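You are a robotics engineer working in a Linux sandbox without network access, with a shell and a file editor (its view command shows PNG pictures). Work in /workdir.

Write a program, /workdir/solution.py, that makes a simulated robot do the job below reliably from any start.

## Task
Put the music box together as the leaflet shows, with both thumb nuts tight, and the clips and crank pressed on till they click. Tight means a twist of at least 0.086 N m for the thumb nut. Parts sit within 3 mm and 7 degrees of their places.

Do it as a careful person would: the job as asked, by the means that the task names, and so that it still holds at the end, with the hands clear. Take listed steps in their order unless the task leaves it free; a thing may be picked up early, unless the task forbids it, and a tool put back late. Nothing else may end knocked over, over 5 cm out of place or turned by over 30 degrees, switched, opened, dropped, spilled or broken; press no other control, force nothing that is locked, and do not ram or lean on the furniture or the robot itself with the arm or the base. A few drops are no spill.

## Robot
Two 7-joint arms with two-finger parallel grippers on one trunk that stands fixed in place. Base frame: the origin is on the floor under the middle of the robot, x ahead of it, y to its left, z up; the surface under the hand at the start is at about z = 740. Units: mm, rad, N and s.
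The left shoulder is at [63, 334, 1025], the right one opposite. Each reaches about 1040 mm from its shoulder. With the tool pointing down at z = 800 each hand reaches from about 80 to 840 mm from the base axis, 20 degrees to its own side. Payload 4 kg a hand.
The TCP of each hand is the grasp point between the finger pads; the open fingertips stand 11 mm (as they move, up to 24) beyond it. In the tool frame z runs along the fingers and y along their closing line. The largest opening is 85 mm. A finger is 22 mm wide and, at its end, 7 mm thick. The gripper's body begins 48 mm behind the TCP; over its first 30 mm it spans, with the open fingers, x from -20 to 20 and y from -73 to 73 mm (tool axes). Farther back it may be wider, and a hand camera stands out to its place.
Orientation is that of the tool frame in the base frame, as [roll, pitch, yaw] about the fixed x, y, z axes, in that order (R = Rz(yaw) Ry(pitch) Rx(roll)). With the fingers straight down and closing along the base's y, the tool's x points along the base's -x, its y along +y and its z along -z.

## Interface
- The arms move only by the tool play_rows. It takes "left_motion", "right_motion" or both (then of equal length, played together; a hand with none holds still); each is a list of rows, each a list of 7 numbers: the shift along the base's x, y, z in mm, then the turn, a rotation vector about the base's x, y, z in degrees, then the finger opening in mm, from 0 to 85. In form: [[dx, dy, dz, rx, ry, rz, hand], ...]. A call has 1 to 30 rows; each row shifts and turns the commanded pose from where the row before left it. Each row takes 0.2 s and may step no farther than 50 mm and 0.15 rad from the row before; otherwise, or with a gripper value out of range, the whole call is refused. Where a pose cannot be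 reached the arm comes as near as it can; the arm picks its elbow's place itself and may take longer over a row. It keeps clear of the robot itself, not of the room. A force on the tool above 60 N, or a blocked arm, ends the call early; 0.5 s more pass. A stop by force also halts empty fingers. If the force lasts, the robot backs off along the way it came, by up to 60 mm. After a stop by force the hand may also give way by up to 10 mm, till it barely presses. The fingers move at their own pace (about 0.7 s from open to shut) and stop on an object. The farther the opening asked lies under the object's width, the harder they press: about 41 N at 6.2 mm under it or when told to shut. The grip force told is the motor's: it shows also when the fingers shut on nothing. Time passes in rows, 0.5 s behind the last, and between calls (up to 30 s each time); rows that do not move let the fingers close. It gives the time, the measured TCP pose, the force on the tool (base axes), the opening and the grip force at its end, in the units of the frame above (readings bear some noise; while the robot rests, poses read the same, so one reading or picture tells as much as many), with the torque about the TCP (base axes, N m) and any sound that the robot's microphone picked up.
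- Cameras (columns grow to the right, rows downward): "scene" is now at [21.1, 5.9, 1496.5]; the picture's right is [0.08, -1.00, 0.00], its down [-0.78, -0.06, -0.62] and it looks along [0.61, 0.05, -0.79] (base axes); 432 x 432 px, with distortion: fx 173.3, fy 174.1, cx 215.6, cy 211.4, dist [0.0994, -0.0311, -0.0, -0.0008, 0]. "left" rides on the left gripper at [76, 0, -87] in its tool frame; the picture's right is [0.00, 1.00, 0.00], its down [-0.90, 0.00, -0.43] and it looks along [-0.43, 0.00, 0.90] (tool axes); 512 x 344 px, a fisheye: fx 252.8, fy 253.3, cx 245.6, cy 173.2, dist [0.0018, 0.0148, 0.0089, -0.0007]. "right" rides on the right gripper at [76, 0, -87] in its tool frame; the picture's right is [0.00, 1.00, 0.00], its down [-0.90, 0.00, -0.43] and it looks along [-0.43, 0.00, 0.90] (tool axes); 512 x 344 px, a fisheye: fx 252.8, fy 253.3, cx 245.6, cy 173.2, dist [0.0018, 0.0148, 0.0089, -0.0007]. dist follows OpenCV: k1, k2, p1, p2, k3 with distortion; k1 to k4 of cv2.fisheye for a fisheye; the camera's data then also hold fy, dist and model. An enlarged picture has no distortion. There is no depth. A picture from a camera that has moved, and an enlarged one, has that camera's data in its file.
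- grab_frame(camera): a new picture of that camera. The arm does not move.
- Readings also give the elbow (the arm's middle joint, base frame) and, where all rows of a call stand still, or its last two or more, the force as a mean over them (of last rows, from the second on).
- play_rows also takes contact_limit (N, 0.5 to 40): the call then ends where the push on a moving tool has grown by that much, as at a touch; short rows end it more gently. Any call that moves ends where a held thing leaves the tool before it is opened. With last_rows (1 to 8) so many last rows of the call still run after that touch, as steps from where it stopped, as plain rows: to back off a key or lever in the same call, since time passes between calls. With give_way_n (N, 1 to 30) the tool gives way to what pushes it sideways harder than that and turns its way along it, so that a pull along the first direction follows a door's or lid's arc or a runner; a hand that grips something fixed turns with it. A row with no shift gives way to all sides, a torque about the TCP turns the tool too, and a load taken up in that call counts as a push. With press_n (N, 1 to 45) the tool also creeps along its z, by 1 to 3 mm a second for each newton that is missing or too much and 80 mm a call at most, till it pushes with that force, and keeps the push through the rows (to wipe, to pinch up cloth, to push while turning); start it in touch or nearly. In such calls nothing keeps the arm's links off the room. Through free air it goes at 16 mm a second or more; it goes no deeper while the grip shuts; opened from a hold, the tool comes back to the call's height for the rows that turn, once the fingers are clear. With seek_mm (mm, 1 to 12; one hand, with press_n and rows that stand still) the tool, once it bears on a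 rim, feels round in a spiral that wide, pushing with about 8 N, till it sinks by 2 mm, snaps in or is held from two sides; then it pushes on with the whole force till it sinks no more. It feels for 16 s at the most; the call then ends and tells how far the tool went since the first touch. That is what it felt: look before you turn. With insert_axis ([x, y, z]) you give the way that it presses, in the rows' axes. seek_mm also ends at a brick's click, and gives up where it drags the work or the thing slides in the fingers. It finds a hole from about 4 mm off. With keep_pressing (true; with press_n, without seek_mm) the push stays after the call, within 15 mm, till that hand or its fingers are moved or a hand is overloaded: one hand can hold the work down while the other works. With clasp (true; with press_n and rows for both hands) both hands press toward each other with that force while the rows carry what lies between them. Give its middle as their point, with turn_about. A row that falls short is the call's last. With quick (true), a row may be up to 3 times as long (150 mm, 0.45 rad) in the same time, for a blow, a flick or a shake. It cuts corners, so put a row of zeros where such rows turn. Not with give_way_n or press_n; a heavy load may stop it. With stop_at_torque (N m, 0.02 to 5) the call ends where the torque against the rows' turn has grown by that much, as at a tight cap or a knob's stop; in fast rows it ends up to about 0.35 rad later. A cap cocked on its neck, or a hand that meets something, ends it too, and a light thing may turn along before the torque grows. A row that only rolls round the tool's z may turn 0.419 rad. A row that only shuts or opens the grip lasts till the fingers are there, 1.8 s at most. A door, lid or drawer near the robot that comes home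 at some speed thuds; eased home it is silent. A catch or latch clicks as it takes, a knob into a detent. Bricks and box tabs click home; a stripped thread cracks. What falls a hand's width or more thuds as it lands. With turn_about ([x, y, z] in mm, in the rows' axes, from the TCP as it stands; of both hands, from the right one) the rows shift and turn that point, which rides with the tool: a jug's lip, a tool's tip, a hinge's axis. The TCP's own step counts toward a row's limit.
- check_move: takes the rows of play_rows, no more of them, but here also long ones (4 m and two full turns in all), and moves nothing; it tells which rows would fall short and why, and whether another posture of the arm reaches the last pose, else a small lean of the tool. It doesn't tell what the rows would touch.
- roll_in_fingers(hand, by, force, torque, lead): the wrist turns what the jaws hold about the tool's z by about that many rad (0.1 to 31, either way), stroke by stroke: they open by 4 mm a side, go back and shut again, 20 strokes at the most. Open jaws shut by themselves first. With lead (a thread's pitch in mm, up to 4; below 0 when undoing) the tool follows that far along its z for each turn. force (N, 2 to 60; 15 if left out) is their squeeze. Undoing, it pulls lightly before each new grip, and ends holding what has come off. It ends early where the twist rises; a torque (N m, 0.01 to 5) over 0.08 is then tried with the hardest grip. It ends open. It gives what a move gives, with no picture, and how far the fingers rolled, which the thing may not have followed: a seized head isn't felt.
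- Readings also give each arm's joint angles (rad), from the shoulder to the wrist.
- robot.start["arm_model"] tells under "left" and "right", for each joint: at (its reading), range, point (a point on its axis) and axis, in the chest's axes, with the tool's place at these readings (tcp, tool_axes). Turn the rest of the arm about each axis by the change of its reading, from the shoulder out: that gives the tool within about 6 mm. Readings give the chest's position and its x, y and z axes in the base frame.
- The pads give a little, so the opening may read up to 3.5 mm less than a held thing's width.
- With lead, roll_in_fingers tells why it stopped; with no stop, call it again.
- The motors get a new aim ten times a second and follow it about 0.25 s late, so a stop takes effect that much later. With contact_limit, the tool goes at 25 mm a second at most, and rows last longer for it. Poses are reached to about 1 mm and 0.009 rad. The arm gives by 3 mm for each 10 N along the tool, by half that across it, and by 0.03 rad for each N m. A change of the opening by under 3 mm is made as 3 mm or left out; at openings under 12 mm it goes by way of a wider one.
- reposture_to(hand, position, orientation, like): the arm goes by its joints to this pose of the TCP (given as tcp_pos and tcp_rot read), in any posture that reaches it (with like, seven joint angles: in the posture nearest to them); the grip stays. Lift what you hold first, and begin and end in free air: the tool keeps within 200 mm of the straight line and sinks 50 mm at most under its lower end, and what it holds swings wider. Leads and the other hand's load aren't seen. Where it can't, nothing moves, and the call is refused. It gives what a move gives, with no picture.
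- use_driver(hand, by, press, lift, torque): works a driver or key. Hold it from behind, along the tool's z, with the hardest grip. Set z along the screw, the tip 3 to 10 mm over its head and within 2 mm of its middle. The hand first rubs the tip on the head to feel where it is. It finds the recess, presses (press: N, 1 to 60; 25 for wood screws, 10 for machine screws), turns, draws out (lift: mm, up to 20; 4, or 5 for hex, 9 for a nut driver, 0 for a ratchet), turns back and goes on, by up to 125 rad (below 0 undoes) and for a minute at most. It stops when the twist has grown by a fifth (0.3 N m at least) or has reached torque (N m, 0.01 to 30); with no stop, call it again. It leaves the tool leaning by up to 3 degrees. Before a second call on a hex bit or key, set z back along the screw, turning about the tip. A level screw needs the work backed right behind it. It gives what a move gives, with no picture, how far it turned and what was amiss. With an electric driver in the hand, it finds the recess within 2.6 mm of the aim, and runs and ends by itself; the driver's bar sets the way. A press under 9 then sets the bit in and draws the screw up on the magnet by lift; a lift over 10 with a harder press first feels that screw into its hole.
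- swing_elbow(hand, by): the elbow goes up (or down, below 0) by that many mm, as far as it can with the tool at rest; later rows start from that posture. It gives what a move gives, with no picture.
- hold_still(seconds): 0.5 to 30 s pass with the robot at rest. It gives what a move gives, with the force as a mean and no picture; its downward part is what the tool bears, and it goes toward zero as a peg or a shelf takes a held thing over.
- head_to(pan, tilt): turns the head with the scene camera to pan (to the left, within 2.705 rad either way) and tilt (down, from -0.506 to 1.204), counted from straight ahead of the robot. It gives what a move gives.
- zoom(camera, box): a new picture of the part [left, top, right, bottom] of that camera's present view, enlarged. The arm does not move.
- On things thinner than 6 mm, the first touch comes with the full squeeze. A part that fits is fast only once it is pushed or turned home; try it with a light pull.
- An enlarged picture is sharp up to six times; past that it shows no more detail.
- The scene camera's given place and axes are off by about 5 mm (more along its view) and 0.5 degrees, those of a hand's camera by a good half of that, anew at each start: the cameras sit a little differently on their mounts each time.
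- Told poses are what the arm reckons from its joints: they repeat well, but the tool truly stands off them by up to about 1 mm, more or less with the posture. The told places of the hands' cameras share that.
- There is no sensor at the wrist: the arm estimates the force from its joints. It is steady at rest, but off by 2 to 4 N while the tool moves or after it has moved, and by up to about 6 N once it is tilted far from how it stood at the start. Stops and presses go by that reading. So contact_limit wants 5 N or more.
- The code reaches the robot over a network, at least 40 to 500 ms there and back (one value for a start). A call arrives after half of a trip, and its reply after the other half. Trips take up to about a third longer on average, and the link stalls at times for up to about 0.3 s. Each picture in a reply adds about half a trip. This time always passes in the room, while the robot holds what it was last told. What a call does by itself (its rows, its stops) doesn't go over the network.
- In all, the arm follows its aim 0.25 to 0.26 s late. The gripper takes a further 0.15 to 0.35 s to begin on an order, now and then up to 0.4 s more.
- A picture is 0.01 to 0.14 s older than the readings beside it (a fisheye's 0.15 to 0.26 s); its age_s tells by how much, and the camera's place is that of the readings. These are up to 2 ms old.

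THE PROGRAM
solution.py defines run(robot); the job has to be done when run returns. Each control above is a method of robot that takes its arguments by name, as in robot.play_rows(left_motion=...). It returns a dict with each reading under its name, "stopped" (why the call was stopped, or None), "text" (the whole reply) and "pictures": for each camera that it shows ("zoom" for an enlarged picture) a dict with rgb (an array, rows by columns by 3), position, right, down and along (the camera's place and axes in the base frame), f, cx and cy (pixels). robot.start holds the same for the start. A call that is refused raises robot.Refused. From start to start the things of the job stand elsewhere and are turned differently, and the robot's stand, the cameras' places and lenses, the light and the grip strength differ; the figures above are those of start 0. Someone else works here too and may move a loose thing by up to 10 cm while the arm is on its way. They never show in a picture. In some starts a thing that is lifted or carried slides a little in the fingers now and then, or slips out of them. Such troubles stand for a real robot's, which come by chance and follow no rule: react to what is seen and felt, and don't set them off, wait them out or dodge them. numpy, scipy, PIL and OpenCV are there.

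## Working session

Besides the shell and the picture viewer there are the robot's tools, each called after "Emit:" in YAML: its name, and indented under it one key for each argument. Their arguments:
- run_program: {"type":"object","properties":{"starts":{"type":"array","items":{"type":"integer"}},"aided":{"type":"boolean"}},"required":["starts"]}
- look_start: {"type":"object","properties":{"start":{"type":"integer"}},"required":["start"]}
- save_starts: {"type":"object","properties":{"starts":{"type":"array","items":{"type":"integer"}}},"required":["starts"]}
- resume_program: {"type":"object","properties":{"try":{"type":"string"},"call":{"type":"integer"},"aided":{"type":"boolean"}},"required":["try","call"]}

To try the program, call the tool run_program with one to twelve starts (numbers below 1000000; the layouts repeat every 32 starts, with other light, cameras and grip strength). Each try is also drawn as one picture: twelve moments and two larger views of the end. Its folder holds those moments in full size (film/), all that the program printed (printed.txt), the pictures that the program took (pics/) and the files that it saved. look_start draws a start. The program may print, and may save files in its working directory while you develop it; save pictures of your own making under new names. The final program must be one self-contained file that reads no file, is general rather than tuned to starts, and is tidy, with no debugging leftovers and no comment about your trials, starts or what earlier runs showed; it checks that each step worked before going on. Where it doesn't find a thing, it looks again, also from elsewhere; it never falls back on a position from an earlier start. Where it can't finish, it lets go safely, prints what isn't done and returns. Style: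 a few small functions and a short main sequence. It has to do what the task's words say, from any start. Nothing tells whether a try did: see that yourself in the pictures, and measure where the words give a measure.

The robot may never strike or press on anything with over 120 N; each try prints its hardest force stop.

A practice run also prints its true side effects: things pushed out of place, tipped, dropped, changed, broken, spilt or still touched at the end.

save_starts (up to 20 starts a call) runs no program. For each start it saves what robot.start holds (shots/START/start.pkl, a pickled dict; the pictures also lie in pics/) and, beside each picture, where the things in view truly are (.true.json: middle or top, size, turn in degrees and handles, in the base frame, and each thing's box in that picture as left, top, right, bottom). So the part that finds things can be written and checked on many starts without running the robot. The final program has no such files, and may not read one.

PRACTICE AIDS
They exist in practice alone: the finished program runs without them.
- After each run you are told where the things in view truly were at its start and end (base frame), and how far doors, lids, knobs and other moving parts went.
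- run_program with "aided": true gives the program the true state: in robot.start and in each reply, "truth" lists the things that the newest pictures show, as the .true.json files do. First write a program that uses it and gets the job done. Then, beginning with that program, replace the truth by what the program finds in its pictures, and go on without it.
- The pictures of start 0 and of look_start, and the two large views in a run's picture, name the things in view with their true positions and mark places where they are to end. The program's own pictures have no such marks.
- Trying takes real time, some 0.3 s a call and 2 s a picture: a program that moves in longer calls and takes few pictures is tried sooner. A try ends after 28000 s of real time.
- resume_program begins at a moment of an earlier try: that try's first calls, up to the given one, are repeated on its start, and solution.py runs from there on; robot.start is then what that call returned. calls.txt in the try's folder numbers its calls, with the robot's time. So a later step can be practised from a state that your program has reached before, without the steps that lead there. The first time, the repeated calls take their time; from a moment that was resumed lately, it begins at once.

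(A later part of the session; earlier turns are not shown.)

```bash
cd /workdir; cat src/50_planning.py src/60_bench.py
```

```text
# ---------------------------------------------------------------- planning

PLAY = 3.5      # room between each open finger and the part
DETOUR = 1.5    # the cost of setting a part down on its way


class Terrain:
    """How high things stand over each square millimetre of the table."""
    CORNER, SIZE = np.array([-350, -650]), np.array([800, 1300])

    def __init__(self, things):
        top = np.full(self.SIZE, -8, np.float32)
        points = np.vstack([apply(pose, shape.cloud) for shape, pose in things])
        np.maximum.at(top, self.cells(points), points[:, 2])
        self.tops = {0: cv2.morphologyEx(top, cv2.MORPH_CLOSE, np.ones((9, 9)))}

    def cells(self, points):
        return tuple(np.moveaxis(np.clip(points[..., :2] - self.CORNER + 0.5, 0, self.SIZE - 1).astype(int), -1, 0))

    def room(self, poses, points, margin):
        """For each pose, the least height of some points over what stands within a margin of them."""
        if margin not in self.tops:
            self.tops[margin] = cv2.dilate(self.tops[0], cv2.getStructuringElement(cv2.MORPH_ELLIPSE, (2 * margin + 1,) * 2))
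        points = apply(poses, points)
        return (points[..., 2] - self.tops[margin][self.cells(points)]).min(-1)

    def crowding(self, tools, width, play):
        """How near the hand, open by some play round a width, comes to things on its way down to poses; endless if it hits."""
        cost = np.zeros(len(tools))
        for points, margin, least in zip(hand_points(width, play), (1, 4, 12), (0.8, 2, 8)):
            left = cost < np.inf
            cost[left] += 0.5 * beyond(self.room(tools[left], points, margin), 3 * least, least)
            cost[left] += 0.3 * (self.room(tools[left], points, 2 * margin + 2) < 0)
        return cost

    def effort(self, arm, tools, width, play=PLAY):
        """How hard it is for an arm to come down to tool poses; endless where it can't."""
        cost = beyond(between(-tools[..., :3, 2], Z), 0, 68) + 1.5 * beyond(np.abs(tools[..., 2, 1]), 0, 0.75)
        for height in (0, 50):
            cost[cost < np.inf] += arm.strain(raised(tools[cost < np.inf], height)) / 2
        cost[cost < np.inf] += self.crowding(tools[cost < np.inf], width, play)
        return cost


@cache
def grasps_of(kind):
    """The ways to hold a kind of part: the tool's poses in its frame, the widths, and how poorly each one holds."""
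    found, cloud = [], Shape(kind.shape.solids, 1.2).cloud
    pitch, aside, deep = np.array(list(itertools.product(range(0, 360, 15), (-9, -6, -3, 0, 3, 6, 9), (-2.5, -1, 1, 3, 5, 7.5, 11, 15)))).T
    for middle, line, width in ((np.array(m), line, w) for m, lines, w in kind.pinches for line in lines):
        pinch, tip = frame(middle) @ tipping(Y, line), tip_of(width)
        tools = turn(Y, pitch) @ frame(np.outer(aside, X) + np.outer(deep - tip, Z))
        points = apply(inv(pinch), cloud)
        *faces, proud = (apply(inv(tools), points[chosen][::chosen.sum() // 300 + 1]) for chosen in (
            *(np.abs(points[:, 1] - side * width / 2) < 0.5 for side in (1, -1)), np.abs(points[:, 1]) > width / 2 + 0.8))
        free = ~((np.abs(proud[..., 0]) < 12.5) & (proud[..., 2] < tip + 1.5)).any(1)
        depths = [np.where(np.abs(face[free, :, 0]) < 10, tip - face[free, :, 2], 0) for face in faces]
        held = np.array([(np.abs(depth - 19) < 18).sum(1) for depth in depths])
        share = (held / held.max(1, keepdims=True, initial=1)).min(0)
        cost = 2.2 * beyond(share, 1, 0.1) + 1.5 * beyond(depths[0].max(1), 17, 0) + 0.03 * np.abs(aside[free])
        found += [(pinch @ tool, width, c) for tool, c in zip(tools[free], cost) if c < np.inf]
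    return tuple(map(np.array, zip(*found)))


def efforts(arms, terrain, kind, pose, chosen=True):
    """The effort of holding a part at a pose: for each of its twins, each arm and each of the chosen grasps."""
    grasps, widths, _ = grasps_of(kind)
    cost = np.full((len(kind.twins), len(arms), len(grasps)), np.inf)
    for (i, arm), width in itertools.product(enumerate(arms), set(widths)):
        these = chosen & (widths == width)
        cost[:, i, these] = terrain.effort(arm, (pose @ kind.twins)[:, None] @ grasps[these], width)
    return cost


def rests_for(kind, terrain, pose):
    """Poses in which a part can be set down, on the freest places along the mat: as it usually lies, or as it does now."""
    room = np.minimum(cv2.distanceTransform(np.uint8(np.abs(terrain.tops[0]) < 1), cv2.DIST_L2, 5), kind.shape.radius + 50)
    cells = np.argwhere(room > 0.8 * kind.shape.radius + 8)
    places, room = cells + terrain.CORNER, room[tuple(cells.T)]
    places = {tuple(places[np.argmax(room - norm(places - (-120, y)) / 3)]) for y in range(-280, 281, 140)}
    poses, usual = [], between((pose @ kind.twins)[:, None, 2, :3], np.array(kind.rests)).min() < 25
    for up in kind.rests if usual else [*kind.rests, pose[2, :3]]:
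        upright = kind.axis is not None and abs(dot(kind.axis, up)) > 0.99
        poses += [frame((*place, 0)) @ spin @ resting(kind.shape, up) for place in places for spin in spins(1 if upright else 8)]
    return np.array(poses)


@dataclass
class Move:
    """A way to take a part somewhere."""
    cost: float
    arm: Arm
    grasp: np.ndarray   # the tool's pose in the part's frame
    width: float
    end: np.ndarray     # the part's pose at the end
    last: bool          # whether that is its goal


def plan(arms, terrain, kind, start, goals, onward):
    """The best next move of a part, given the cost of bringing it to each goal with each arm and grasp.

    Where no grasp serves both ends well, the part first goes to a rest, to be taken anew by either hand.
    """
    grasps, widths, poorness = grasps_of(kind)
    start = raised(start, np.clip(-terrain.room(start, kind.shape.cloud, 0), 0, 2))
    ends, taking = list(goals), efforts(arms, terrain, kind, start) + poorness
    if taking.min() + onward.min() + DETOUR < (taking + onward.min(0)).min():
        useful = (np.minimum(taking.min(0), onward.min(0)).min(0) < np.inf) | (RANDOM.random(len(grasps)) < 0.15)
        ends += list(rests_for(kind, terrain, start))
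        leaving, retaking = (np.array([efforts(arms, terrain, kind, raised(rest, drop), useful).min(0) for rest in ends[len(goals):]])
                             for drop in (3, 0))
        leaving = np.minimum(leaving + 1, retaking)
        for _ in range(3):
            from_rests = (retaking + poorness + onward.min(0)).min((1, 2), keepdims=True)
            onward = np.concatenate([onward[:len(goals)], leaving + DETOUR + from_rests])
    cost = taking + onward.min(0)
    twin, side, index = np.unravel_index(np.argmin(cost), cost.shape)
    arm, grasp, end = arms[side], kind.twins[twin] @ grasps[index], np.argmin(onward[:, side, index])
    poses = ends[end] @ kind.twins
    pose = poses[np.argmin(terrain.effort(arm, raised(poses, 3) @ grasp, widths[index]))]
    return Move(cost.min(), arm, grasp, widths[index], pose, end < len(goals))


def backed(tool, distance):
    """The tool drawn back from a part: as nearly upward as the pads can slide."""
    return frame(distance * unit(Z - tool[2, 1] * tool[:3, 1])) @ tool


def touches(point, direction):
    """Tool poses in which the shut fingers' tips push on a point in a direction."""
    leans = turn(Y, np.arange(-75, 76, 15))
    contacts = np.outer(np.sign(leans[:, 2, 0].round(3)), 6.35 * X) + (tip_of(0) - 4.5) * Z + 4.5 * leans[:, 2, :3]
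    return (frame(point) @ tipping(Z, direction) @ spins(12)[:, None] @ leans @ frame(-contacts)).reshape(-1, 4, 4)


def straight(arm, start, end):
    """Poses on the straight line between two, turning the way round that the wrist allows."""
    lean = tipping(start[:3, 2], end[:3, 2])
    roll = np.degrees(angle_about(end[:3, 2], (lean @ start)[:3, 0], end[:3, 0]))
    twist, ways = np.r_[rotvec(lean), (end - start)[:3, 3]], []
    for angle in (roll, roll - np.copysign(360, roll)):
        shares = np.linspace(0, 1, int(max(norm(twist[3:]) / 34, np.hypot(angle, apart(lean, frame())) / 8)) + 2)
        ways.append(nudged(start, shares[:, None] * twist, start[:3, 3]) @ turn(Z, shares * angle))
    return min(ways, key=lambda way: np.abs(np.unwrap(arm.posture(way)[0][:, 6])).max())


def route(arm, terrain, end, load=()):
    """A way for the hand, and the points of its load, up, across and down to a pose."""
    start, points = arm.pose, np.vstack([*hand_points(round(arm.read('finger_gap'), -1), 3), *load])
    halfway = straight(arm, start, end)
    halfway = halfway[len(halfway) // 2]
    upright = frame(halfway[:3, 3], (tipping(halfway[:3, 2], -Z) @ halfway)[:3, :3])
    options = []
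    for stops in ([], [upright], *([frame(back * X) @ pose for pose in poses]
                                   for back in (80, -80, -160) for poses in ([upright], [start, end], [start, upright, end]))):
        poses = [start, *stops, end]
        way = np.concatenate([straight(arm, a, b) for a, b in zip(poses, poses[1:])])
        lift = np.maximum(20 - terrain.room(way, points, 20), 0)
        steps = np.maximum(np.abs(np.subtract.outer(*[np.arange(len(way))] * 2)) - 2, 0)
        way = raised(way, (lift - 12 * steps).max(1))
        strain = np.minimum(arm.strain(way), 30)
        options.append((strain.max() + strain.mean() + lift.max() / 100 + len(way) / 15, [*way, end]))
    return min(options, key=lambda option: option[0])[1]


def viewpoint(arm, terrain, screens, point, distance, shunned=(), facing=O):
    """A tool pose from which, and from a little to either side of which, the hand's camera sees a point or a face."""
    bearing, slant = np.array(list(itertools.product(range(0, 360, 45), (12, 24, 36)))).T
    cameras = frame(point) @ turn(Z, bearing) @ turn(Y, slant) @ frame(distance * Z)
    tools, eyes = cameras[:, None] @ spins(18) @ turn(X, 172) @ inv(arm.mount), cameras[:, :3, 3]
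    around = point + 12 * np.array([X, Y, -X, -Y]) + 6 * Z
    poorness = 3 * np.array([screened(screens, around, eye).mean() for eye in eyes]) + np.abs(slant - 24) / 30
    squarely = unit(eyes - point) @ facing
    poorness += sum(2 * (norm(eyes - eye) < 120) for eye in shunned) - 2 * squarely - 8 * np.abs(squarely)
    cost = sum(terrain.effort(arm, tools @ frame(side * Y + 25 * Z), OPEN, 0) for side in (-STEREO, STEREO))
    cost += apart(tools, arm.pose) / 200 + poorness[:, None]
    if cost.min() == np.inf:
        raise Trouble('no camera can be brought over the place')
    return tools[np.unravel_index(np.argmin(cost), cost.shape)]


# ---------------------------------------------------------------- what is known of the table

STEREO = 42
TABLE = np.array([(-290, -600, -2), (260, 600, -2)])
CASE_TOP = np.array([(-75, -110, 46), (90, 110, 46)])
KIT = {CYLINDER: 1, COMB: 1, BLOCK: 1, DRAWER: 1, COVER: 1, FLYWHEEL: 1, CRANK: 1, NUT: 2, CLIP: 2}


@dataclass(eq=False)
class Part:
    kind: Kind
    pose: np.ndarray
    measured: bool = False
    fitted: bool = False

    @property
    def middle(self):
        return apply(self.pose, self.kind.shape.middle)

    def among(self, parts):
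        return any(other.kind is self.kind and norm(other.middle - self.middle) < 12 for other in parts)


class Bench:
    def __init__(self, robot):
        self.link = Link(robot)
        self.head, self.arms = Camera(self.link, 'scene'), [Arm(self.link, name) for name in ('left', 'right')]
        self.fixtures, self.parts, self.mistakes, self.last_seen = [(BOARD, frame())], [], [], {}
        self.case, self.busy, self.poor_eyes = frame(), list(self.arms), []
        self.hold = None        # what a hand holds
        self.offered = None     # what has been brought to its seat, and may be in it

    def things(self, but=None):
        return [(CASE, self.case), *self.fixtures, *((part.kind.shape, part.pose) for part in self.parts if part is not but)]

    def screens(self, margin, but=None):
        return [(shape.opaque, pose, margin) for shape, pose in self.things(but)]

    def nearest_arm(self, point):
        return min(self.arms, key=lambda arm: norm(apply(arm.base, arm.shoulder) - point) - 60 * (arm in self.busy))

    def clear(self, but=None):
        """Sends the arms, or all but one, aside."""
        for arm in self.busy:
            if arm is not but:
                if arm.pose[2, 3] < 150:
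                    arm.glide(*route(arm, Terrain(self.things()), arm.home))
                arm.go_home()
        self.busy = [but] if but else []

    def travel(self, arm, tool, gap=0):
        """Takes a hand, with what it holds, over everything to a pose; it arrives with the fingers at a gap."""
        self.clear(arm)
        part, load = (self.hold.part, [self.hold.load()]) if self.hold else (None, [])
        terrain = Terrain(self.things(part))
        rise = 20 - terrain.room(arm.pose, hand_points(0, 0)[0], 20)
        if gap < arm.gap and rise > 0:
            arm.glide(backed(arm.pose, rise), pace=10)
        arm.raise_elbow()
        arm.set_gap(min(gap, arm.gap))
        arm.glide(*route(arm, terrain, tool, load))
        arm.set_gap(gap)

    def head_pictures(self):
        self.clear()
        sights = apply(inv(self.head.base @ self.head_pose), np.array([(-35, y, 10) for y in (420, 140, -140, -420)]))
        return [self.head.zoom(sight[:2] / sight[2], 0) for sight in sights]

    def hand_pictures(self, point, radius, but=None, arm=None, sides=(-STEREO, STEREO), facing=O):
        """Pictures of a ball of space, from a little apart, and not from where a look has been of no use."""
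        arm, views = arm or self.nearest_arm(point), []
        distance = np.clip(1.5 * radius + 130, 235, 380)
        tool = viewpoint(arm, Terrain(self.things()), self.screens(2, but), point, distance, self.poor_eyes, facing)
        for side in sides:
            self.travel(arm, tool @ frame(side * Y), OPEN)
            views.append(arm.picture(point, radius))
        return views

    def find_board(self):
        """Finds the board with the case, and the leaflet behind it, with the head."""
        self.clear()
        for pan, tilt in ((0, 0.85), (0.4, 0.8), (-0.4, 0.8)):
            self.link.call('head_to', pan=pan, tilt=tilt)
            view = self.head.zoom(np.zeros(2), 0.72)
            self.head_pose = inv(self.head.base) @ view.pose
            case, score = best(spot(CASE, 'walnut', [Z], view, np.array([(300, -700, 0), (1100, 700, 0)])))
            if score > 0.5:
                both = Shape(CASE.solids + BOARD.solids, 5)
                kit, score = best(match(both, levelled(case) @ spin, [view], (0.3, 0.3, 2, 8, 8, 8), 'mat', 2) for spin in spins(2))
            if score > 0.55:
                self.head.base, view.pose = inv(kit) @ self.head.base, inv(kit) @ view.pose
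                for arm in self.arms:
                    arm.base = inv(levelled(kit)) @ arm.base
                leaflet, score = best(spot(LEAFLET, 'steel', [turn(Y, -30)[:3, 2]], view, np.array([(120, -700, -2), (1200, 700, 0)])))
                self.fixtures += [(LEAFLET, leaflet)] if score > 0.4 else []
                return
        raise Trouble('the case is nowhere to be seen')

    def align(self, arm):
        """Finds how an arm's camera sits, and where the kit is for that arm."""
        for y in (230, 330, 160):
            self.travel(arm, viewpoint(arm, Terrain(self.things()), [], np.array([-40, y * arm.outward, 0]), 300), OPEN)
            if arm.calibrate():
                views = self.hand_pictures(apply(self.case, 45 * Z), 135, arm=arm)
                case, score = match(CASE, self.case, views, (0.01, 0.01, 1, 7, 7, 2), 'walnut')
                if score > 0.55:
                    arm.base = self.case @ inv(raised(levelled(case), case[2, 3])) @ arm.base
                    return
                self.poor_eyes.append(views[0].eye)
                self.sight_case(views)
        raise Trouble(f'the {arm.name} camera does not show the fingers and the case clearly')

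    def sight_case(self, views):
        """Where the case is for the arm that took some pictures. It may slide on the mat, so note is taken of it."""
        views, case, score = behind(views, self.screens(2)[2:]), None, 0.5
        for turned, shifted, colour in ((0.4, 1.5, None), (4, 15, 'walnut'), (12, 50, 'walnut')):
            if score < 0.62:
                found = match(CASE, self.case, views, (0.3, 0.3, turned, shifted, shifted, 1.5), colour, fine=0.5)
                case, score = best([(case, score + 0.05 * bool(colour)), found])
        if case is None:
            raise Trouble('the case is not to be seen')
        self.move_case(case)
        return case

    def find_case(self):
        """Looks at the case afresh, since a mishap may have pushed it far."""
        views = self.hand_pictures(apply(self.case, 45 * Z), 190)
        with suppress(Trouble):
            return self.sight_case(views)
        case, score = best(spot(CASE, 'walnut', [Z], views[0], TABLE + 2 * Z))
        if score > 0.4:
            self.move_case(min(case @ spins(2), key=lambda case: apart(case, self.case)))
        return self.sight_case(views)

    def move_case(self, case):
        for part in (part for part in self.parts if part.fitted):
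            part.pose = levelled(case) @ inv(self.case) @ part.pose
        self.case = levelled(case)

    def missing(self, kind):
        return KIT[kind] - sum(part.kind is kind for part in self.parts)

    def sort_out(self, views, least, areas=(TABLE,)):
        """Takes note of the missing parts that pictures seem to show, the large ones first."""
        for kind in filter(self.missing, KIT):
            finds = [find for view, area in itertools.product(behind(views, self.screens(3)), areas)
                     for find in spot(kind.shape, kind.colour, kind.rests + kind.ups, view, area)]
            for pose, score in sorted(finds, key=lambda find: -find[1]):
                part = Part(kind, pose)
                if score > least and self.missing(kind) and not part.among(self.parts + self.mistakes):
                    self.parts.append(part)

    def inspect(self, part):
        """Measures a part's pose from close by, or strikes it off if it isn't there."""
        kind = part.kind
        views = behind(self.hand_pictures(part.middle, kind.shape.radius + 14, part), self.screens(-2, part))
        pose, score = recognise(kind, part.pose, views)
        if score < 0.55 or Part(kind, pose).among(other for other in self.parts if other is not part):
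            self.lose(part)
            self.mistakes.append(part)
            self.poor_eyes.append(views[0].eye)
        else:
            part.pose, part.measured = self.slot_right(part, pose) if kind is COVER else kind.like(pose, frame()), True

    def slot_right(self, cover, pose):
        """A pose of the cover, turned half round if the other end shows the slot more clearly."""
        def clarity(pose):
            return slot_clarity(pose, *self.hand_pictures(apply(pose, np.array(SLOT)), 45, cover, sides=[0], facing=-pose[:3, 1]))

        cover.pose = pose
        return max(pose @ spins(2), key=clarity)

    def lose(self, part):
        self.parts.remove(part)
        self.last_seen[part.kind] = part.middle * (1, 1, 0)

    def searches(self, kind):
        """Yields pictures, ever more thorough ones, with the least score that counts in them and where to look."""
        if kind in self.last_seen:
            yield self.hand_pictures(self.last_seen[kind], 160), 0.55, (TABLE, CASE_TOP)
        yield self.head_pictures(), 0.45, (TABLE,)
        for y, x in itertools.product((0, 220, 440, -220, -440), (-150, 90)):
            yield self.hand_pictures(np.array([x, y, 0]), 180, sides=[0]), 0.5, (TABLE, CASE_TOP)

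    def locate(self, kind):
        """Looks till all parts of a kind are found and measured, or there's nowhere left to look."""
        searches, pictures, self.mistakes = self.searches(kind), None, []
        while True:
            unsure = [part for part in self.parts if part.kind is kind and not part.measured]
            for part in unsure:
                self.inspect(part)
            if not self.missing(kind):
                return
            pictures = pictures if pictures and unsure else next(searches, None)
            if not pictures:
                return
            self.sort_out(*pictures)
```

```bash
cd /workdir; cat src/40_arms.py src/20_parts.py; cat dbg.py ev.sh lg.sh
```

```text
# ---------------------------------------------------------------- the robot (poses in the kit's frame)

class Trouble(Exception):
    """A step did not work out."""


class Stuck(Trouble):
    """A part neither goes home nor can be taken away again."""


class Link:
    """The robot, with its latest readings."""

    def __init__(self, robot):
        self.robot, self.readings, self.clicked, self.popped = robot, dict(robot.start), False, False

    def call(self, name, **arguments):
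        try:
            reply = getattr(self.robot, name)(**arguments)
        except self.robot.Refused as refusal:
            raise Trouble(f'{name} was refused: {refusal}') from None
        self.readings.update(reply)
        self.clicked |= any(sound in str(reply.get('heard')) for sound in ('snap', 'click'))
        self.popped |= 'pop' in str(reply.get('heard'))
        return reply


class Camera:
    def __init__(self, link, name):
        self.link, self.name, self.lens = link, name, link.robot.start['pictures'][name]
        self.base = frame(-MAT_Z * Z)   # where the robot stands, as this camera sees the kit
        self.error = frame()            # how the camera sits off its told place

    def zoom(self, offset, half):
        """An enlarged picture; its offset from the lens's axis and its half width count in focal lengths."""
        half = np.clip(self.lens['f'] * half, 39, 168)
        centre = (self.lens['cx'], self.lens['cy']) + self.lens['f'] * offset
        centre = np.clip(centre, half, self.lens['rgb'].shape[1::-1] - half)
        reply = self.link.call('zoom', camera=self.name, box=np.r_[centre - half, centre + half].round().astype(int).tolist())
        view = View(reply['pictures']['zoom'])
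        view.pose = self.base @ view.pose @ self.error
        return view


class Arm(Camera):
    def __init__(self, link, name):
        super().__init__(link, name)
        model = link.readings['arm_model'][name]
        points, axes = np.array(model['point']), np.array(model['axis'])
        limbs = np.diff([*points[1::2], model['tcp']], axis=0)
        self.shoulder, self.lengths = points[1] + link.readings['chest position'], norm(limbs)
        self.outward, self.signs = int(np.sign(self.shoulder[1])), np.ones(7)
        self.signs[::2] = np.sign(dot(axes[::2], np.array([Z, *limbs])))
        self.mount = inv(self.pose) @ self.base @ View(self.lens).pose
        self.gap = OPEN

    def read(self, name):
        return self.link.readings[f'{self.name}_{name}']

    @property
    def pose(self):
        return self.base @ frame(self.read('tcp_pos'), Rotation.from_euler('xyz', self.read('tcp_rot')).as_matrix())

    @property
    def home(self):
        return self.base @ frame((330, 560 * self.outward, MAT_Z + 290)) @ turn(X, 180)

    def posture(self, tools):
        """Near enough the joint angles for tool poses, with the elbow up; and where the wrist then is."""
        upper, fore, hand = self.lengths
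        tools = inv(self.base) @ tools
        along = tools[..., :3, 2]
        wrist = tools[..., :3, 3] - hand * along - self.shoulder
        span, toward = norm(wrist)[..., None], unit(wrist)
        ahead = np.clip((upper ** 2 - fore ** 2 + span ** 2) / (2 * span * upper), -0.9999, 0.9999)
        first = ahead * toward + np.sqrt(1 - ahead ** 2) * unit(Z - toward[..., 2:] * toward)
        second = unit(wrist - upper * first)
        hinges = np.cross(Z, first), np.cross(first, second), np.cross(second, along)
        joints = [angle_about(Z, Y, hinges[0]), np.radians(between(Z, first)),
                  angle_about(first, *hinges[:2]), np.radians(between(first, second)),
                  angle_about(second, *hinges[1:]), np.radians(between(second, along)),
                  angle_about(along, hinges[2], -tools[..., :3, 1])]
        return np.stack(joints, -1) * self.signs, wrist + self.shoulder

    def strain(self, tools):
        """How awkward tool poses are for this arm; endless where they are out of its reach."""
        joints, wrist = self.posture(tools)
        joints, span, full = np.abs(joints), norm(wrist - self.shoulder), self.lengths[:2].sum()
        return (2 * beyond(span, full - 70, full - 3) + beyond(span, 360, 275) + beyond(wrist[..., 0], 300, 190)
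                + beyond(joints[..., 4], 1.3, 2.5) + beyond(joints[..., 5], 1.6, 1.96) + beyond(joints[..., 5], 0.7, 0.2)
                + beyond(joints[..., 6], 1.8, 2.8) + beyond(-self.outward * wrist[..., 1], 0, 320))

    def rows(self, poses, pace):
        rows, poses = [], inv(self.base) @ np.array(poses)
        for a, b in zip(poses, poses[1:]):
            twist = twist_between(a, b, a[:3, 3])
            count = int(max(norm(twist[3:]) / pace, norm(twist[:3]) / 0.145)) + 1
            rows += [np.r_[twist[3:] / count, np.degrees(twist[:3]) / count, self.gap].tolist()] * count
        return rows

    def play(self, *poses, pace=35, pause=0, **options):
        """Goes through poses in straight lines, at so many mm a row, and then stands for some rows."""
        rows = self.rows([self.pose, *poses], pace) + [[0.0] * 6 + [self.gap]] * pause
        for start in range(0, len(rows), 30):
            reply = self.link.call('play_rows', **{f'{self.name}_motion': rows[start:start + 30]}, **options)
            if reply['stopped']:
                break
        return reply

    def glide(self, *poses, pace=35):
        """Goes through poses in free air. After a push, the first stretch only takes the load off."""
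        for way in (poses, *[poses[-1:]] * 3):
            stopped = self.play(*way, pace=pace, pause=1)['stopped']
            if stopped:
                raise Trouble(f'the {self.name} arm was {stopped}')
            if norm((poses[-1] - self.pose)[:3, 3]) < 2.5 and apart(poses[-1], self.pose) < 1.5:
                return
        raise Trouble(f'the {self.name} arm does not get there')

    def feel(self, tool, limit=7):
        """Goes slowly toward a pose till something is in the way; tells by how much it falls short."""
        for _ in range(4):
            before = self.pose
            if not self.play(tool, pace=2.5, pause=2, contact_limit=limit)['stopped'] or norm((before - self.pose)[:3, 3]) < 1.2:
                break
        return norm((tool - self.pose)[:3, 3])

    def press(self, direction, force, wipe=None, **options):
        """Pushes with a force, standing still or wiping sideways by some way."""
        way, pause = ([], 7) if wipe is None else ([frame(wipe) @ self.pose], 2)
        self.play(*way, pace=0.6, pause=pause, press_n=force, insert_axis=(direction @ self.base[:3, :3]).tolist(), **options)

    def raise_elbow(self):
        sag = self.shoulder[2] + self.lengths[0] * np.cos(self.posture(self.pose)[0][1]) - self.read('elbow')[2]
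        if sag > 30:
            self.link.call('swing_elbow', hand=self.name, by=float(sag))

    def set_gap(self, gap):
        gap = float(np.clip(gap, 0, OPEN))
        if gap != self.gap:
            self.gap = gap
            self.play(pause=3)

    def go_home(self):
        home = inv(self.base) @ self.home
        self.link.call('reposture_to', hand=self.name, position=home[:3, 3].tolist(), like=self.posture(self.home)[0].tolist(),
                       orientation=Rotation.from_matrix(home[:3, :3]).as_euler('xyz').tolist())

    def picture(self, point, radius):
        """An enlarged picture of a ball of space."""
        sight, gap = apply(inv(self.pose @ self.mount), point), self.read('finger_gap')
        view = self.zoom(np.radians(between(sight, Z)) * unit(sight[:2]), np.arctan(radius / norm(sight)))
        view.tool = view.pose @ inv(self.mount)
        view.screens = [(Shape(fingers(gap, tip_of(gap)) + BODY[:1]), view.tool, 0.7)]
        return view

    def calibrate(self):
        """Finds how the camera truly sits, from where it sees the open fingers; tells whether that worked."""
        view = self.picture(self.pose[:3, 3], 70)
        view.screens = [(Shape(mirrored((-12, 50, -60), (9, 70, 6), 1, 'black')), view.tool, 0)]
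        tool, score = match(pads(self.read('finger_gap')), view.tool, [view], (0.3, 0.3, 0.3, 3.5, 3.5, 3.5), fine=0.5)
        if score > 0.62:
            self.error, self.mount = self.error @ inv(self.mount) @ inv(tool) @ view.pose, inv(tool) @ view.pose
        return score > 0.62


# ---------------------------------------------------------------- the kit (x to the back, y to the left, z up)

MAT_Z = 748
POSTS = (18, 50), (18, -62)
STUDS = (-34, 16), (-34, -32)
BUSH = -26, 69
SLOT = 18, -87.5, 18


def rod(origin, axis, low, high, radius, colour, bevel=0.0):
    ends = [(low, radius - bevel), (low + bevel, radius), (high - bevel, radius), (high, radius - bevel)]
    return Lathe(origin, axis, ends if bevel else ends[1:3], colour)


def mirrored(low, high, axis, *rest):
    """A box and its mirror image."""
    flip = 1 - 2 * AXES[axis]
    return [Box(low, high, *rest), Box(np.minimum(flip * low, flip * high), np.maximum(flip * low, flip * high), *rest)]


def spins(count):
    return turn(Z, np.arange(count) * 360 / count)


def flipped(turns):
    return np.concatenate([turns, turn(X, 180) @ turns])


@dataclass(eq=False)
class Kind:
    """One kind of part."""
    name: str
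    shape: Shape
    colour: str             # the colour that it is spotted by
    twins: np.ndarray       # turns about its origin that make no difference
    rests: list             # its directions that may point up when it is set down
    ups: list               # others that may when it is found
    pinches: list           # the ways to take it: middle, closing lines, width
    axis: np.ndarray = None  # what it is round about

    def like(self, pose, other):
        """Of the poses that look the same as one, that which is turned most like another."""
        pose = (pose @ self.twins)[np.argmin(apart(pose @ self.twins, other))]
        if self.axis is None:
            return pose
        return frame(pose[:3, 3], (tipping(other[:3, :3] @ self.axis, pose[:3, :3] @ self.axis) @ other)[:3, :3])


CASE = Shape([
    Box((-68, -105, 3), (68, 105, 39), 'walnut', 3), Box((-49.9, -85, 37), (49.9, 85, 45.9), 'steel', 0.8),
    Panel((-68, -27.6, 8.4), (-68, 27.6, 32), -X), Panel((-68.3, -94.3, 14.5), (-68.3, -38, 27.3), -X),
    Lathe((*BUSH, 0), 2, [(45.9, 7.85), (62, 7)], 'steel'), Hole((*BUSH, 62), Z, 2.55),
    *(Lathe((*stud, 0), 2, [(45.9, 2.87), (81.2, 2.87), (82, 2.1)], 'steel') for stud in STUDS),
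    *(Box((x + a, y - 3.9, 45.9), (x + b, y + 3.9, top), 'steel', 0.5)
      for x, y in POSTS for a, b, top in ((-13, -3.3, 76), (-3.3, 3.3, 67), (3.3, 12.8, 76)))], 3)
BOARD = Shape([
    Box((-205, -420, -8), (115, 420, -0.3), 'pine', 2), Box((-199, -414, -1), (109, 414, 0), 'mat'),
    Box((-155, -205, 0), (-125, -175, 14), 'pine'), rod((-125, -275, 0), 2, 0, 10, 2.8, 'pine'),
    Box((-137, -375, 0), (-87, -335, 3), 'pine'), *(Box((-157, y, 0), (-108, y + 8, 8), 'pine') for y in (194, 218)),
    *(Box((x, y, 0), (x + 11, y + 8, 28), 'pine') for x in (40, 59) for y in (270, 382))], 5)
LEAFLET = Shape([Box((0, -210.5, 0), (2, 210.5, 301), 'steel')], 5)
CYLINDER = Kind('pin cylinder', Shape([
    rod(O, 1, -119, 64, 2.4, 'steel'), rod(O, 1, -51.5, 51.2, 5.1, 'steel'),
    rod(O, 1, -42.2, 37.9, 15.7, 'brass'), rod(O, 1, 37.9, 42.7, 17.8, 'brass')], 2.5, rough=0.6),
    'brass', turn(Y, np.arange(0, 360, 30)), [Z], [], [((0, y, 0), [X], 31.4) for y in (0, -15, 15)], Y)
CLIP = Kind('bearing clip', Shape([
    Box((-16.7, -6, 7.5), (16.7, 6, 17), 'black', 1), *mirrored((13.2, -6, 0), (16.7, 6, 9), 0, 'black', 0.8)], 1.2),
    'black', spins(2), [Y, Z, -Z, X], [],
    [((0, 0, 9), [X], 33.4), ((3, 0, 11), [Y, -Y], 12), ((0, 0, 12.25), [Z, -Z], 9.5), ((12, 0, 8.5), [Z, -Z], 17)])
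FLYWHEEL = Kind('flywheel', Shape([
    Lathe(O, 2, [(0, 1.7), (0.6, 2.35), (24, 2.35)], 'steel'), rod(O, 2, 24, 36, 11, 'red', 1), rod(O, 2, 36, 38, 3, 'red')], 1.2),
    'red', spins(24), [unit(X + 0.37 * Z)], [Z, X, -Z], [((0, 0, 30), [Y], 22), ((8, 0, 30), [Z, -Z], 12), ((0, 0, 10), [Y], 4.7)], Z)
BLOCK = Kind('comb block', Shape([
    Box((-11, -35, -10), (11, 35, 10), 'copper', 0.6), *(Hole(y * Y + 10 * side, side, 3.6) for y in (-24, 24) for side in (Z, -Z))], 2),
    'copper', flipped(spins(2)), [Z], [X, Y], [(O, [X], 22), (15 * Y, [X], 22), (O, [Y], 70), (O, [Z], 20)])
COMB = Kind('steel comb', Shape([
    Box((-11, -35, 0), (10.8, 35, 6), 'steel', 0.5), Box((10.8, -33.7, 3.2), (33.3, 33.7, 5), 'steel'),
    *(Hole((0, y, z), side, 3.6) for y in (-24, 24) for z, side in ((0, -Z), (6, Z)))], 2),
    'steel', spins(1), [Z, X], [-Z], [((0, 0, 3), [Y, -Y], 70), *(((0, y, 3), [Z, -Z], 6) for y in (-24, 0, 24))])
NUT = Kind('thumb nut', Shape([rod(O, 2, -7.5, 7.5, 11.05, 'brass', 1.55), *(Hole(7.5 * side, side, 3.35) for side in (Z, -Z))], 1.2),
           'brass', flipped(spins(18)), [Z], [X, unit(Z + 0.6 * X)], [(O, [Y], 22), (O, [Z], 15)], Z)
DRAWER = Kind('trinket drawer', Shape([
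    Box((0, -27, 0), (66, 27, 3), 'pine', 1), *mirrored((0, 24, 3), (66, 27, 22), 1, 'pine', 1),
    *(Box((x, -24, 3), (x + 3, 24, 22), 'pine', 1) for x in (0, 63)), Box((-6.2, -31, -2), (0, 31, 26.3), 'copper', 2),
    Lathe((0, 0, 12), 0, [(-18.2, 4.4), (-16.8, 5.9), (-14.2, 5.9), (-12.2, 3), (-6, 3)], 'brass')], 2.5, faint=0.012),
    'copper', spins(1), [Z, -X], [-Z, Y, -Y],
    [((x, 0, 11), [Y, -Y], 54) for x in (16, 28, 45)] + [((20, y, 11), [Z, -Z], 22) for y in (-20, 20)])
CRANK = Kind('crank', Shape([
    rod(O, 2, 0, 17.2, 7.95, 'brass'), Hole(O, -Z, 3.3), Box((0, -4.8, 12.7), (30, 4.8, 16.6), 'brass', 0.6),
    Lathe((26, 0, 0), 2, [(16.6, 4), (19.8, 6.4), (36, 6.4), (39.2, 4)], 'black')], 1.2),
    'brass', spins(1), [unit(Z - 0.57 * X), Y, -Y], [unit(X + 0.2 * Z), -unit(X + 0.1 * Z), -unit(Z - 0.9 * X), Z],
    [((0, 0, 5), spins(24)[:, :3, 0], 16), ((26, 0, 28), spins(24)[:, :3, 0], 12.8), ((0, 0, 8.6), [Z, -Z], 17.2)])
COVER = Kind('clear cover', Shape([
    Box((-53.8, -88.8, 0), (53.8, 88.8, 61.5), 'glass'),
    Lathe(O, 2, [(61.5, 8.5), (63.5, 5.4), (69.8, 5.4), (72.8, 8.8), (80.4, 8.8), (82, 7.3)], 'brass')], 2.5, faint=0.008),
    'brass', spins(1), [Z], [], [((0, 0, 76.5), spins(24)[:, :3, 0], 17.6)])


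# ---------------------------------------------------------------- the gripper (tool axes)

OPEN = 85.0


def tip_of(gap):
    """How far the fingertips stand beyond the TCP."""
    return np.sqrt(57.15 ** 2 - (gap / 2 - 5.2) ** 2) - 32.3


def pads(gap):
    half, tip = gap / 2, tip_of(gap)
    return Shape([*mirrored((-10.85, half, tip - 37.2), (10.85, half + 6.7, tip - 12), 1, 'black'),
                  *mirrored((-10.85, half, tip - 17), (10.85, half + 6.7, tip), 1, 'black', (0, 4.5, 0))], 1)


def fingers(gap, tip):
    """The pads, and the links behind them."""
    half = gap / 2
    sizes = ((11, 0, 7.5, 38, 0), (7.5, 7, 11, 20, 5), (7.5, 7, 15, 45, 20), (15, 1, 22, 55, 38), (15, 1, 34, 65, 44),
             (20, 0, max(34, 52 - half), 80, 56), (20, 0, max(34, 68 - half), 120, 72))
    return [box for x, inner, outer, back, front in sizes
            for box in mirrored((-x, half + inner, tip - back), (x, half + outer, tip - front), 1, 'black')]


@cache
def hand_points(width, play):
    """Points on the fingers' ends, their links and the rest of the hand, when it is open round a width by some play a side."""
    solids = fingers(min(width + 2 * play, OPEN), tip_of(width))
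    ends = Shape(solids[:4], 4).edges[0]
    return ends[ends[:, 2] > tip_of(width) - 30], Shape(solids[4:10], 9).edges[0], Shape(solids[10:] + BODY, 16).cloud


BODY = [Box((-20, -42, -100), (20, 42, -48), 'black'), Box((-56, -20, -122), (-20, 20, -85), 'black'),
        Box((38, -15, -130), (103, 15, -85), 'black'), Box((38, -45, -175), (85, 45, -138), 'black'),
        rod(O, 2, -220, -100, 39, 'black'), rod(O, 2, -330, -220, 58, 'black')]
HAND = Shape(fingers(50, 20) + BODY, 6)


# ---- development hooks (not part of the final program)
import pickle, time as _time, traceback
from PIL import Image
np.set_printoptions(precision=2,suppress=True,linewidth=200)
_LOG=open('log.txt','w'); _N=[0]; _CALLS=[0]; _T0=_time.process_time()
def log(*a): print(*a,file=_LOG,flush=True)
def brief(p): return f'{p[:3,3]} r{np.degrees(rotvec(p))}'
def _draw(view,items,size=512):
    im=(255*(view.rgb/255)**.75).astype(np.uint8); k=size/im.shape[0]; im=cv2.resize(im,None,fx=k,fy=k)
    for shape,pose in items:
        p,t,w=shape.outline(apply(inv(pose),view.eye)); p=apply(pose,p); s=view.shows(p)
        for (u,v),ww in zip((view.project(p[s])+.5)*k-.5,w[s]): cv2.circle(im,(int(u*16),int(v*16)),9,(0,255,0) if ww>.9 else (255,0,255),-1,cv2.LINE_AA,4)
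    return im
def shot(view,items,name):
    _N[0]+=1; im=_draw(view,items); cv2.putText(im,f'{_N[0]} {name}',(4,18),0,.6,(255,255,0),2); Image.fromarray(im).save(f'd{_N[0]:03d}.jpg',quality=88); return _N[0]
_NAMES={id(k.shape):k.name.split()[-1] for k in KIT}; _NAMES.update({id(CASE):'case',id(BOARD):'board'})
_depth=[0]
def _wrap(f):
    def g(shape,pose,views,*a,**k):
        _depth[0]+=1
        try: r=f(shape,pose,views,*a,**k)
        finally: _depth[0]-=1
        if _depth[0]==0:
            sh=getattr(shape,'shape',shape); nm=_NAMES.get(id(sh),'other')
            n=shot(views[-1],[(sh,r[0])],f'{nm} {r[1]:.2f}')
            kind=[k for k in KIT if k.shape is sh]; q=kind[0].like(r[0],pose) if kind else r[0]
            tw=twist_between(pose,q,apply(pose,sh.middle))
            log(f'  d{n} {f.__name__} {nm} {r[1]:.2f} at {apply(q,sh.middle)} moved {tw[3:]} {np.degrees(tw[:3])}')
            pickle.dump(dict(name=nm,prior=pose,pose=r[0],score=r[1],args=a,views=[dict(pose=v.pose,f=v.f,centre=v.centre,rgb=v.rgb.astype(np.uint8),tool=getattr(v,'tool',None),
              screens=[(s.boxes,s.rods,p,m) for s,p,m in v.screens]) for v in views]),open(f'd{n:03d}.pkl','wb')) if KEEP else 0
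        return r
    return g
KEEP=True
match=_wrap(match); recognise=_wrap(recognise)
_SEEN={}
def _truth(r):
    try:
        T=r.get('truth') or []; T=T.get('things',T) if isinstance(T,dict) else T
        for t in T:
            p=np.array(t.get('centre',t.get('middle')),float); old=_SEEN.setdefault(t['name'],[])
            if not any(norm(p-q)<3.5 for q in old):
                old.append(p); log('  TRUTH',t['name'],apply(_ARMS[0].base,p).round(),{k:v for k,v in t.items() if 'yaw' in k or 'tilt' in k})
    except Exception as e: log('  truth?',e,str(r.get('truth'))[:200])
_fb=Bench.find_board
def find_board(self): _fb(self); _SEEN.clear(); log('LEAF',[apply(p,np.array([0,0,150.])).round() for s,p in self.fixtures[1:]],'kit',inv(self.arms[0].base)[:3,3].round())
Bench.find_board=find_board
_call=Link.call
def _logged(self,name,**a):
    _CALLS[0]+=1
    try: r=_call(self,name,**a)
    except Trouble as t: log('  REFUSED',t); raise
    _truth(r)
    if name not in('zoom','head_to'):
        side=a.get('hand') or ('left' if 'left_motion' in a else 'right'); arm=[x for x in _ARMS if x.name==side][0]
        rows=np.array(a.get(side+'_motion',[[0]*7])); opts={k:v for k,v in a.items() if k not in('left_motion','right_motion','position','orientation','like','hand')}
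        extra={k:(v[:75] if isinstance(v,str) else v) for k,v in r.items() if not k.startswith(('left','right','chest','head','stopped in')) and k not in('text','pictures','t','truth') and v}
        dj=(np.array(arm.read('joint angles'))-arm.posture(arm.pose)[0]+np.pi)%(2*np.pi)-np.pi
        log(f'{_CALLS[0]} {side[0]} {name[:4]} n{len(rows)} d{rows[:,:3].sum(0)} -> {arm.pose[:3,3]} F{np.array(arm.read("force")).round(1)} g{arm.read("finger_gap"):.1f}/{arm.read("grip_force"):.0f} dj{np.abs(dj).max():.2f}',opts or '',extra or '')
    return r
Link.call=_logged
_ARMS=[]; _ainit=Arm.__init__
def _ai(self,*a): _ainit(self,*a); _ARMS.append(self)
Arm.__init__=_ai
_choose=choose
def choose(bench,seat):
    t=_time.process_time(); part,m=_choose(bench,seat)
    log(f'PLAN {seat.kind.name} cost {m.cost:.2f} {m.arm.name} w{m.width} last={m.last} from {part.middle.round()} tilts {between(-(part.pose@m.grasp)[:3,2],Z):.0f} {between(-(m.end@m.grasp)[:3,2],Z):.0f} end {m.end[:3,3].round()} cpu {_time.process_time()-t:.0f}'); return part,m
_insist=insist
def insist(bench,step,*a):
    log('=====',step.__name__,*[getattr(getattr(x,'kind',x),'name','') for x in a],'t',bench.link.readings['t']); return _insist(bench,step,*a)
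_tinit=Trouble.__init__
def _ti(self,*a): _tinit(self,*a); log('TROUBLE',*a)
Trouble.__init__=_ti
_run=run
def run(robot):
    try: _run(robot)
    except Exception: log(traceback.format_exc()); print('crash')
    log('cpu',_time.process_time()-_T0)
#!/bin/bash
# ev.sh run : events
grep -n -E '===== fill|TROUBLE|PLAN|heard|Trace' runs/$1/log.txt | sed -E "s/(:[0-9]+ .) .*(press_n': [0-9]+)?.*'heard'/\1 heard/; s/ +/ /g; s/; the commanded.*//; s/ cpu [0-9]+//; s/last=True //; s/===== fill/##/" | cut -c1-130
#!/bin/bash
# lg.sh run from to
sed -n "$2,$3p" runs/$1*/log.txt | sed -E "s/'stopped': .stopped in row ([0-9]+) \((left|right) hand\):/STOP\1/; s/'insert_axis': [^]]*\]//; s/the force on the tool changed[a-z ]*/touch/; s/'the (left|right) tool went since the first touch'/went/; s/'contact_limit'/cl/; s/ dj[0-9.]+//; s/ +/ /g; s/ play//; s/d\[0. 0. 0.\] //" | cut -c1-${4:-190}
```

```bash
cd /workdir; for s in 6 8 9; do echo "--- $s"; ./ev.sh 016_start$s; done
```

```text
--- 6
96:## pin cylinder t 185.4
97:PLAN pin cylinder cost 0.61 left w31.4 from [ 55. 302. 24.] tilts 15 15 end [18. -6. 70.]
132:## bearing clip t 237.0
133:PLAN bearing clip cost 2.57 left w33.4 from [-184. 283. 5.] tilts 46 45 end [18. 50. 71.]
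192:TROUBLE the bearing clip is not in its seat
205:PLAN bearing clip cost 5.35 left w33.4 last=False from [ 66. 164. 4.] tilts 6 0 end [-39. 164. 6.]
229:PLAN bearing clip cost 2.66 left w33.4 from [-38. 171. 6.] tilts 32 60 end [ 2. 51. 71.]
254:205 l heard: 'snap'}
258:## bearing clip t 546.1
259:PLAN bearing clip cost 8.34 left w17.0 last=False from [ 9. 69. 45.] tilts 15 30 end [ -48. -207. 17.]
264:TROUBLE the bearing clip is no longer where it was
273:PLAN bearing clip cost 3.95 left w33.4 from [12. 62. 52.] tilts 46 45 end [ 10. -62. 71.]
341:TROUBLE the bearing clip does not go in
361:PLAN bearing clip cost 0.40 right w33.4 from [-143. -109. 9.] tilts 13 15 end [ 10. -62. 71.]
411:347 r heard: 'snap'}
414:## flywheel t 839.8
415:PLAN flywheel cost 0.01 left w22.0 from [-220. 7. 11.] tilts 0 0 end [-43. 65. 46.]
450:## comb block t 900.0
451:PLAN comb block cost 0.32 left w70 from [-102. 314. 10.] tilts 1 0 end [-44. -11. 56.]
483:## steel comb t 950.9
484:PLAN steel comb cost 0.33 left w70 from [-130. 210. 11.] tilts 1 0 end [-45. -12. 73.]
517:## thumb nut t 997.8
518:PLAN thumb nut cost 0.30 left w22 from [-122. 124. 8.] tilts 1 0 end [-47. 12. 86.]
554:## thumb nut t 1224.6
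555:PLAN thumb nut cost 0.32 left w22 from [-129. 403. 8.] tilts 1 0 end [-43. -36. 85.]
591:## trinket drawer t 1454.1
592:TROUBLE no hand can get at the trinket drawer as it lies
602:TROUBLE no hand can get at the trinket drawer as it lies
610:TROUBLE no hand can get at the trinket drawer as it lies
618:TROUBLE no hand can get at the trinket drawer as it lies
626:TROUBLE no hand can get at the trinket drawer as it lies
634:TROUBLE no hand can get at the trinket drawer as it lies
642:TROUBLE no hand can get at the trinket drawer as it lies
650:TROUBLE no hand can get at the trinket drawer as it lies
658:TROUBLE no hand can get at the trinket drawer as it lies
666:TROUBLE no hand can get at the trinket drawer as it lies
--- 8
95:## pin cylinder t 164.3
96:PLAN pin cylinder cost 2.22 left w31.4 from [ 54. 303. 21.] tilts 44 45 end [18. -6. 70.]
100:TROUBLE the pin cylinder is no longer where it was
109:PLAN pin cylinder cost 2.27 left w31.4 from [ 54. 303. 21.] tilts 44 45 end [18. -6. 70.]
113:TROUBLE the pin cylinder is no longer where it was
122:PLAN pin cylinder cost 2.26 left w31.4 from [ 54. 303. 20.] tilts 44 45 end [18. -6. 70.]
126:TROUBLE the pin cylinder is no longer where it was
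135:PLAN pin cylinder cost 2.25 left w31.4 from [ 54. 303. 21.] tilts 44 45 end [18. -6. 70.]
139:TROUBLE the pin cylinder is no longer where it was
148:PLAN pin cylinder cost 2.27 left w31.4 from [ 54. 303. 21.] tilts 44 45 end [18. -6. 70.]
152:TROUBLE the pin cylinder is no longer where it was
161:PLAN pin cylinder cost 2.27 left w31.4 from [ 54. 303. 21.] tilts 44 45 end [18. -6. 70.]
200:## bearing clip t 371.0
201:PLAN bearing clip cost 3.17 right w33.4 from [-182. 95. 5.] tilts 48 45 end [16. 51. 71.]
226:TROUBLE the right arm does not get there
232:TROUBLE the right arm was stopped in row 30 (right hand): the held thing left the tool
241:PLAN bearing clip cost 2.61 left w33.4 from [-179. 81. 6.] tilts 30 60 end [15. 51. 71.]
310:TROUBLE the bearing clip does not go in
330:PLAN bearing clip cost 2.48 left w33.4 from [-120. 314. 6.] tilts 29 60 end [17. 50. 71.]
379:326 l heard: 'snap'}
382:## bearing clip t 671.1
383:PLAN bearing clip cost 6.37 left w17.0 last=False from [105. 400. 6.] tilts 17 15 end [-137. 116. 6.]
406:PLAN bearing clip cost 2.76 right w33.4 from [-137. 107. 5.] tilts 31 60 end [ 15. -61. 71.]
488:## flywheel t 879.2
489:PLAN flywheel cost 0.12 right w22.0 from [-212. -132. 11.] tilts 15 15 end [-25. 69. 46.]
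521:## comb block t 922.6
522:PLAN comb block cost 0.50 right w70 from [-192. -15. 11.] tilts 15 15 end [-35. -8. 56.]
534:TROUBLE the right arm was stopped in row 6 (right hand): the held thing left the tool
543:PLAN comb block cost 2.19 right w70 from [-121. -16. 24.] tilts 41 45 end [-34. -6. 56.]
547:TROUBLE the comb block is no longer where it was
556:PLAN comb block cost 0.50 right w70 from [-126. -13. 11.] tilts 15 15 end [-35. -9. 56.]
588:## steel comb t 1052.6
589:PLAN steel comb cost 0.64 right w70 from [-129. 210. 11.] tilts 16 15 end [-35. -8. 73.]
622:## thumb nut t 1092.1
623:PLAN thumb nut cost 2.88 left w22 last=False from [-35. 265. 8.] tilts 1 0 end [-131. 2. 8.]
649:PLAN thumb nut cost 1.03 right w22 from [-131. -0. 8.] tilts 1 0 end [-34. 16. 86.]
684:## thumb nut t 1418.5
685:PLAN thumb nut cost 2.93 left w22 last=False from [ 39. 430. 4.] tilts 16 15 end [-132. 0. 8.]
707:PLAN thumb nut cost 0.55 right w22 from [-132. -2. 8.] tilts 1 0 end [-35. -32. 85.]
712:TROUBLE the thumb nut is no longer where it was
727:PLAN thumb nut cost 0.57 right w22 from [-140. 97. 9.] tilts 1 0 end [-35. -31. 85.]
763:## trinket drawer t 1752.0
764:PLAN trinket drawer cost 1.06 right w54 from [-162. -320. 13.] tilts 2 0 end [-99. 1. 10.]
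776:TROUBLE the right arm was stopped in row 8 (right hand): the held thing left the tool
785:PLAN trinket drawer cost 0.76 right w54 from [-134. -234. 23.] tilts 17 0 end [-99. 3. 10.]
861:TROUBLE the trinket drawer does not go in
887:PLAN trinket drawer cost 1.05 right w54 from [-135. 0. 14.] tilts 1 0 end [-97. 2. 10.]
965:TROUBLE the trinket drawer does not go in
990:PLAN trinket drawer cost 0.85 right w54 from [-135. -106. 14.] tilts 2 0 end [-94. 2. 10.]
1070:## crank t 2176.5
1071:PLAN crank cost 0.72 right w12.8 from [ -56. -281. 15.] tilts 31 30 end [ 22. -120. 70.]
1083:TROUBLE the right arm was stopped in row 6 (right hand): the held thing left the tool
1092:PLAN crank cost 8.84 right w16.0 last=False from [ -12. -280. 8.] tilts 3 0 end [-118. 3. 8.]
1115:PLAN crank cost 6.71 right w12.8 last=False from [-140. 8. 7.] tilts 45 52 end [-141. -12. 4.]
1137:PLAN crank cost 0.76 right w12.8 from [-141. 8. 15.] tilts 31 30 end [ 24. -119. 70.]
1176:1010 r heard: 'snap'}
1185:## clear cover t 2416.4
1186:PLAN clear cover cost 0.53 right w17.6 from [ 110. -334. 41.] tilts 30 30 end [ 8. -5. 39.]
--- 9
98:## pin cylinder t 185.1
99:PLAN pin cylinder cost 0.62 left w31.4 from [ 56. 300. 25.] tilts 14 15 end [18. -6. 70.]
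133:## bearing clip t 236.4
134:PLAN bearing clip cost 2.85 left w33.4 from [-194. 115. 7.] tilts 30 60 end [18. 50. 71.]
161:128 l heard: 'snap'}
165:## bearing clip t 314.1
166:PLAN bearing clip cost 4.09 left w33.4 from [-210. 362. 4.] tilts 47 45 end [ 19. -64. 71.]
221:178 l heard: 'snap'}
224:## flywheel t 412.8
225:PLAN flywheel cost 0.14 right w22.0 from [128. -35. 11.] tilts 15 15 end [-25. 67. 46.]
261:## comb block t 490.6
262:PLAN comb block cost 0.98 left w70 from [125. 230. 9.] tilts 19 30 end [-35. -9. 56.]
309:## steel comb t 579.7
310:PLAN steel comb cost 0.37 left w70 from [-129. 209. 11.] tilts 1 0 end [-36. -8. 73.]
343:## thumb nut t 625.5
344:PLAN thumb nut cost 0.30 left w22 from [ 44. 178. 10.] tilts 1 0 end [-35. 16. 85.]
380:## thumb nut t 864.5
381:PLAN thumb nut cost 0.32 left w22 from [-28. 225. 9.] tilts 1 0 end [-37. -33. 86.]
417:## trinket drawer t 1090.8
418:PLAN trinket drawer cost 1.11 right w54 from [-153. -403. 14.] tilts 2 0 end [-101. 1. 10.]
494:TROUBLE the trinket drawer does not go in
518:PLAN trinket drawer cost 0.99 right w54 from [ -40. -193. 14.] tilts 2 0 end [-101. 2. 10.]
592:TROUBLE the trinket drawer does not go in
615:PLAN trinket drawer cost 1.01 right w54 from [-135. 2. 14.] tilts 2 0 end [-97. 2. 10.]
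626:TROUBLE the right arm was stopped in row 5 (right hand): the held thing left the tool
635:PLAN trinket drawer cost 0.96 right w54 from [-179. -6. 14.] tilts 2 0 end [-97. 2. 10.]
714:TROUBLE the trinket drawer does not go in
734:PLAN trinket drawer cost 1.00 right w54 from [-135. 1. 14.] tilts 2 0 end [-94. 1. 10.]
739:TROUBLE the trinket drawer is no longer where it was
748:PLAN trinket drawer cost 0.99 left w54 from [-147. 51. 14.] tilts 2 0 end [-94. 1. 10.]
758:TROUBLE the trinket drawer is not in the fingers
767:PLAN trinket drawer cost 0.98 left w54 from [-148. 48. 14.] tilts 2 0 end [-94. 1. 10.]
816:## crank t 1761.8
817:PLAN crank cost 0.49 right w12.8 from [-159. -269. 16.] tilts 31 30 end [ 21. -119. 70.]
925:764 r heard: 'snap', 'stops so far': 2}
933:## clear cover t 1947.1
934:PLAN clear cover cost 0.13 right w17.6 from [ 46. -349. 41.] tilts 15 15 end [ 9. -1. 39.]
```

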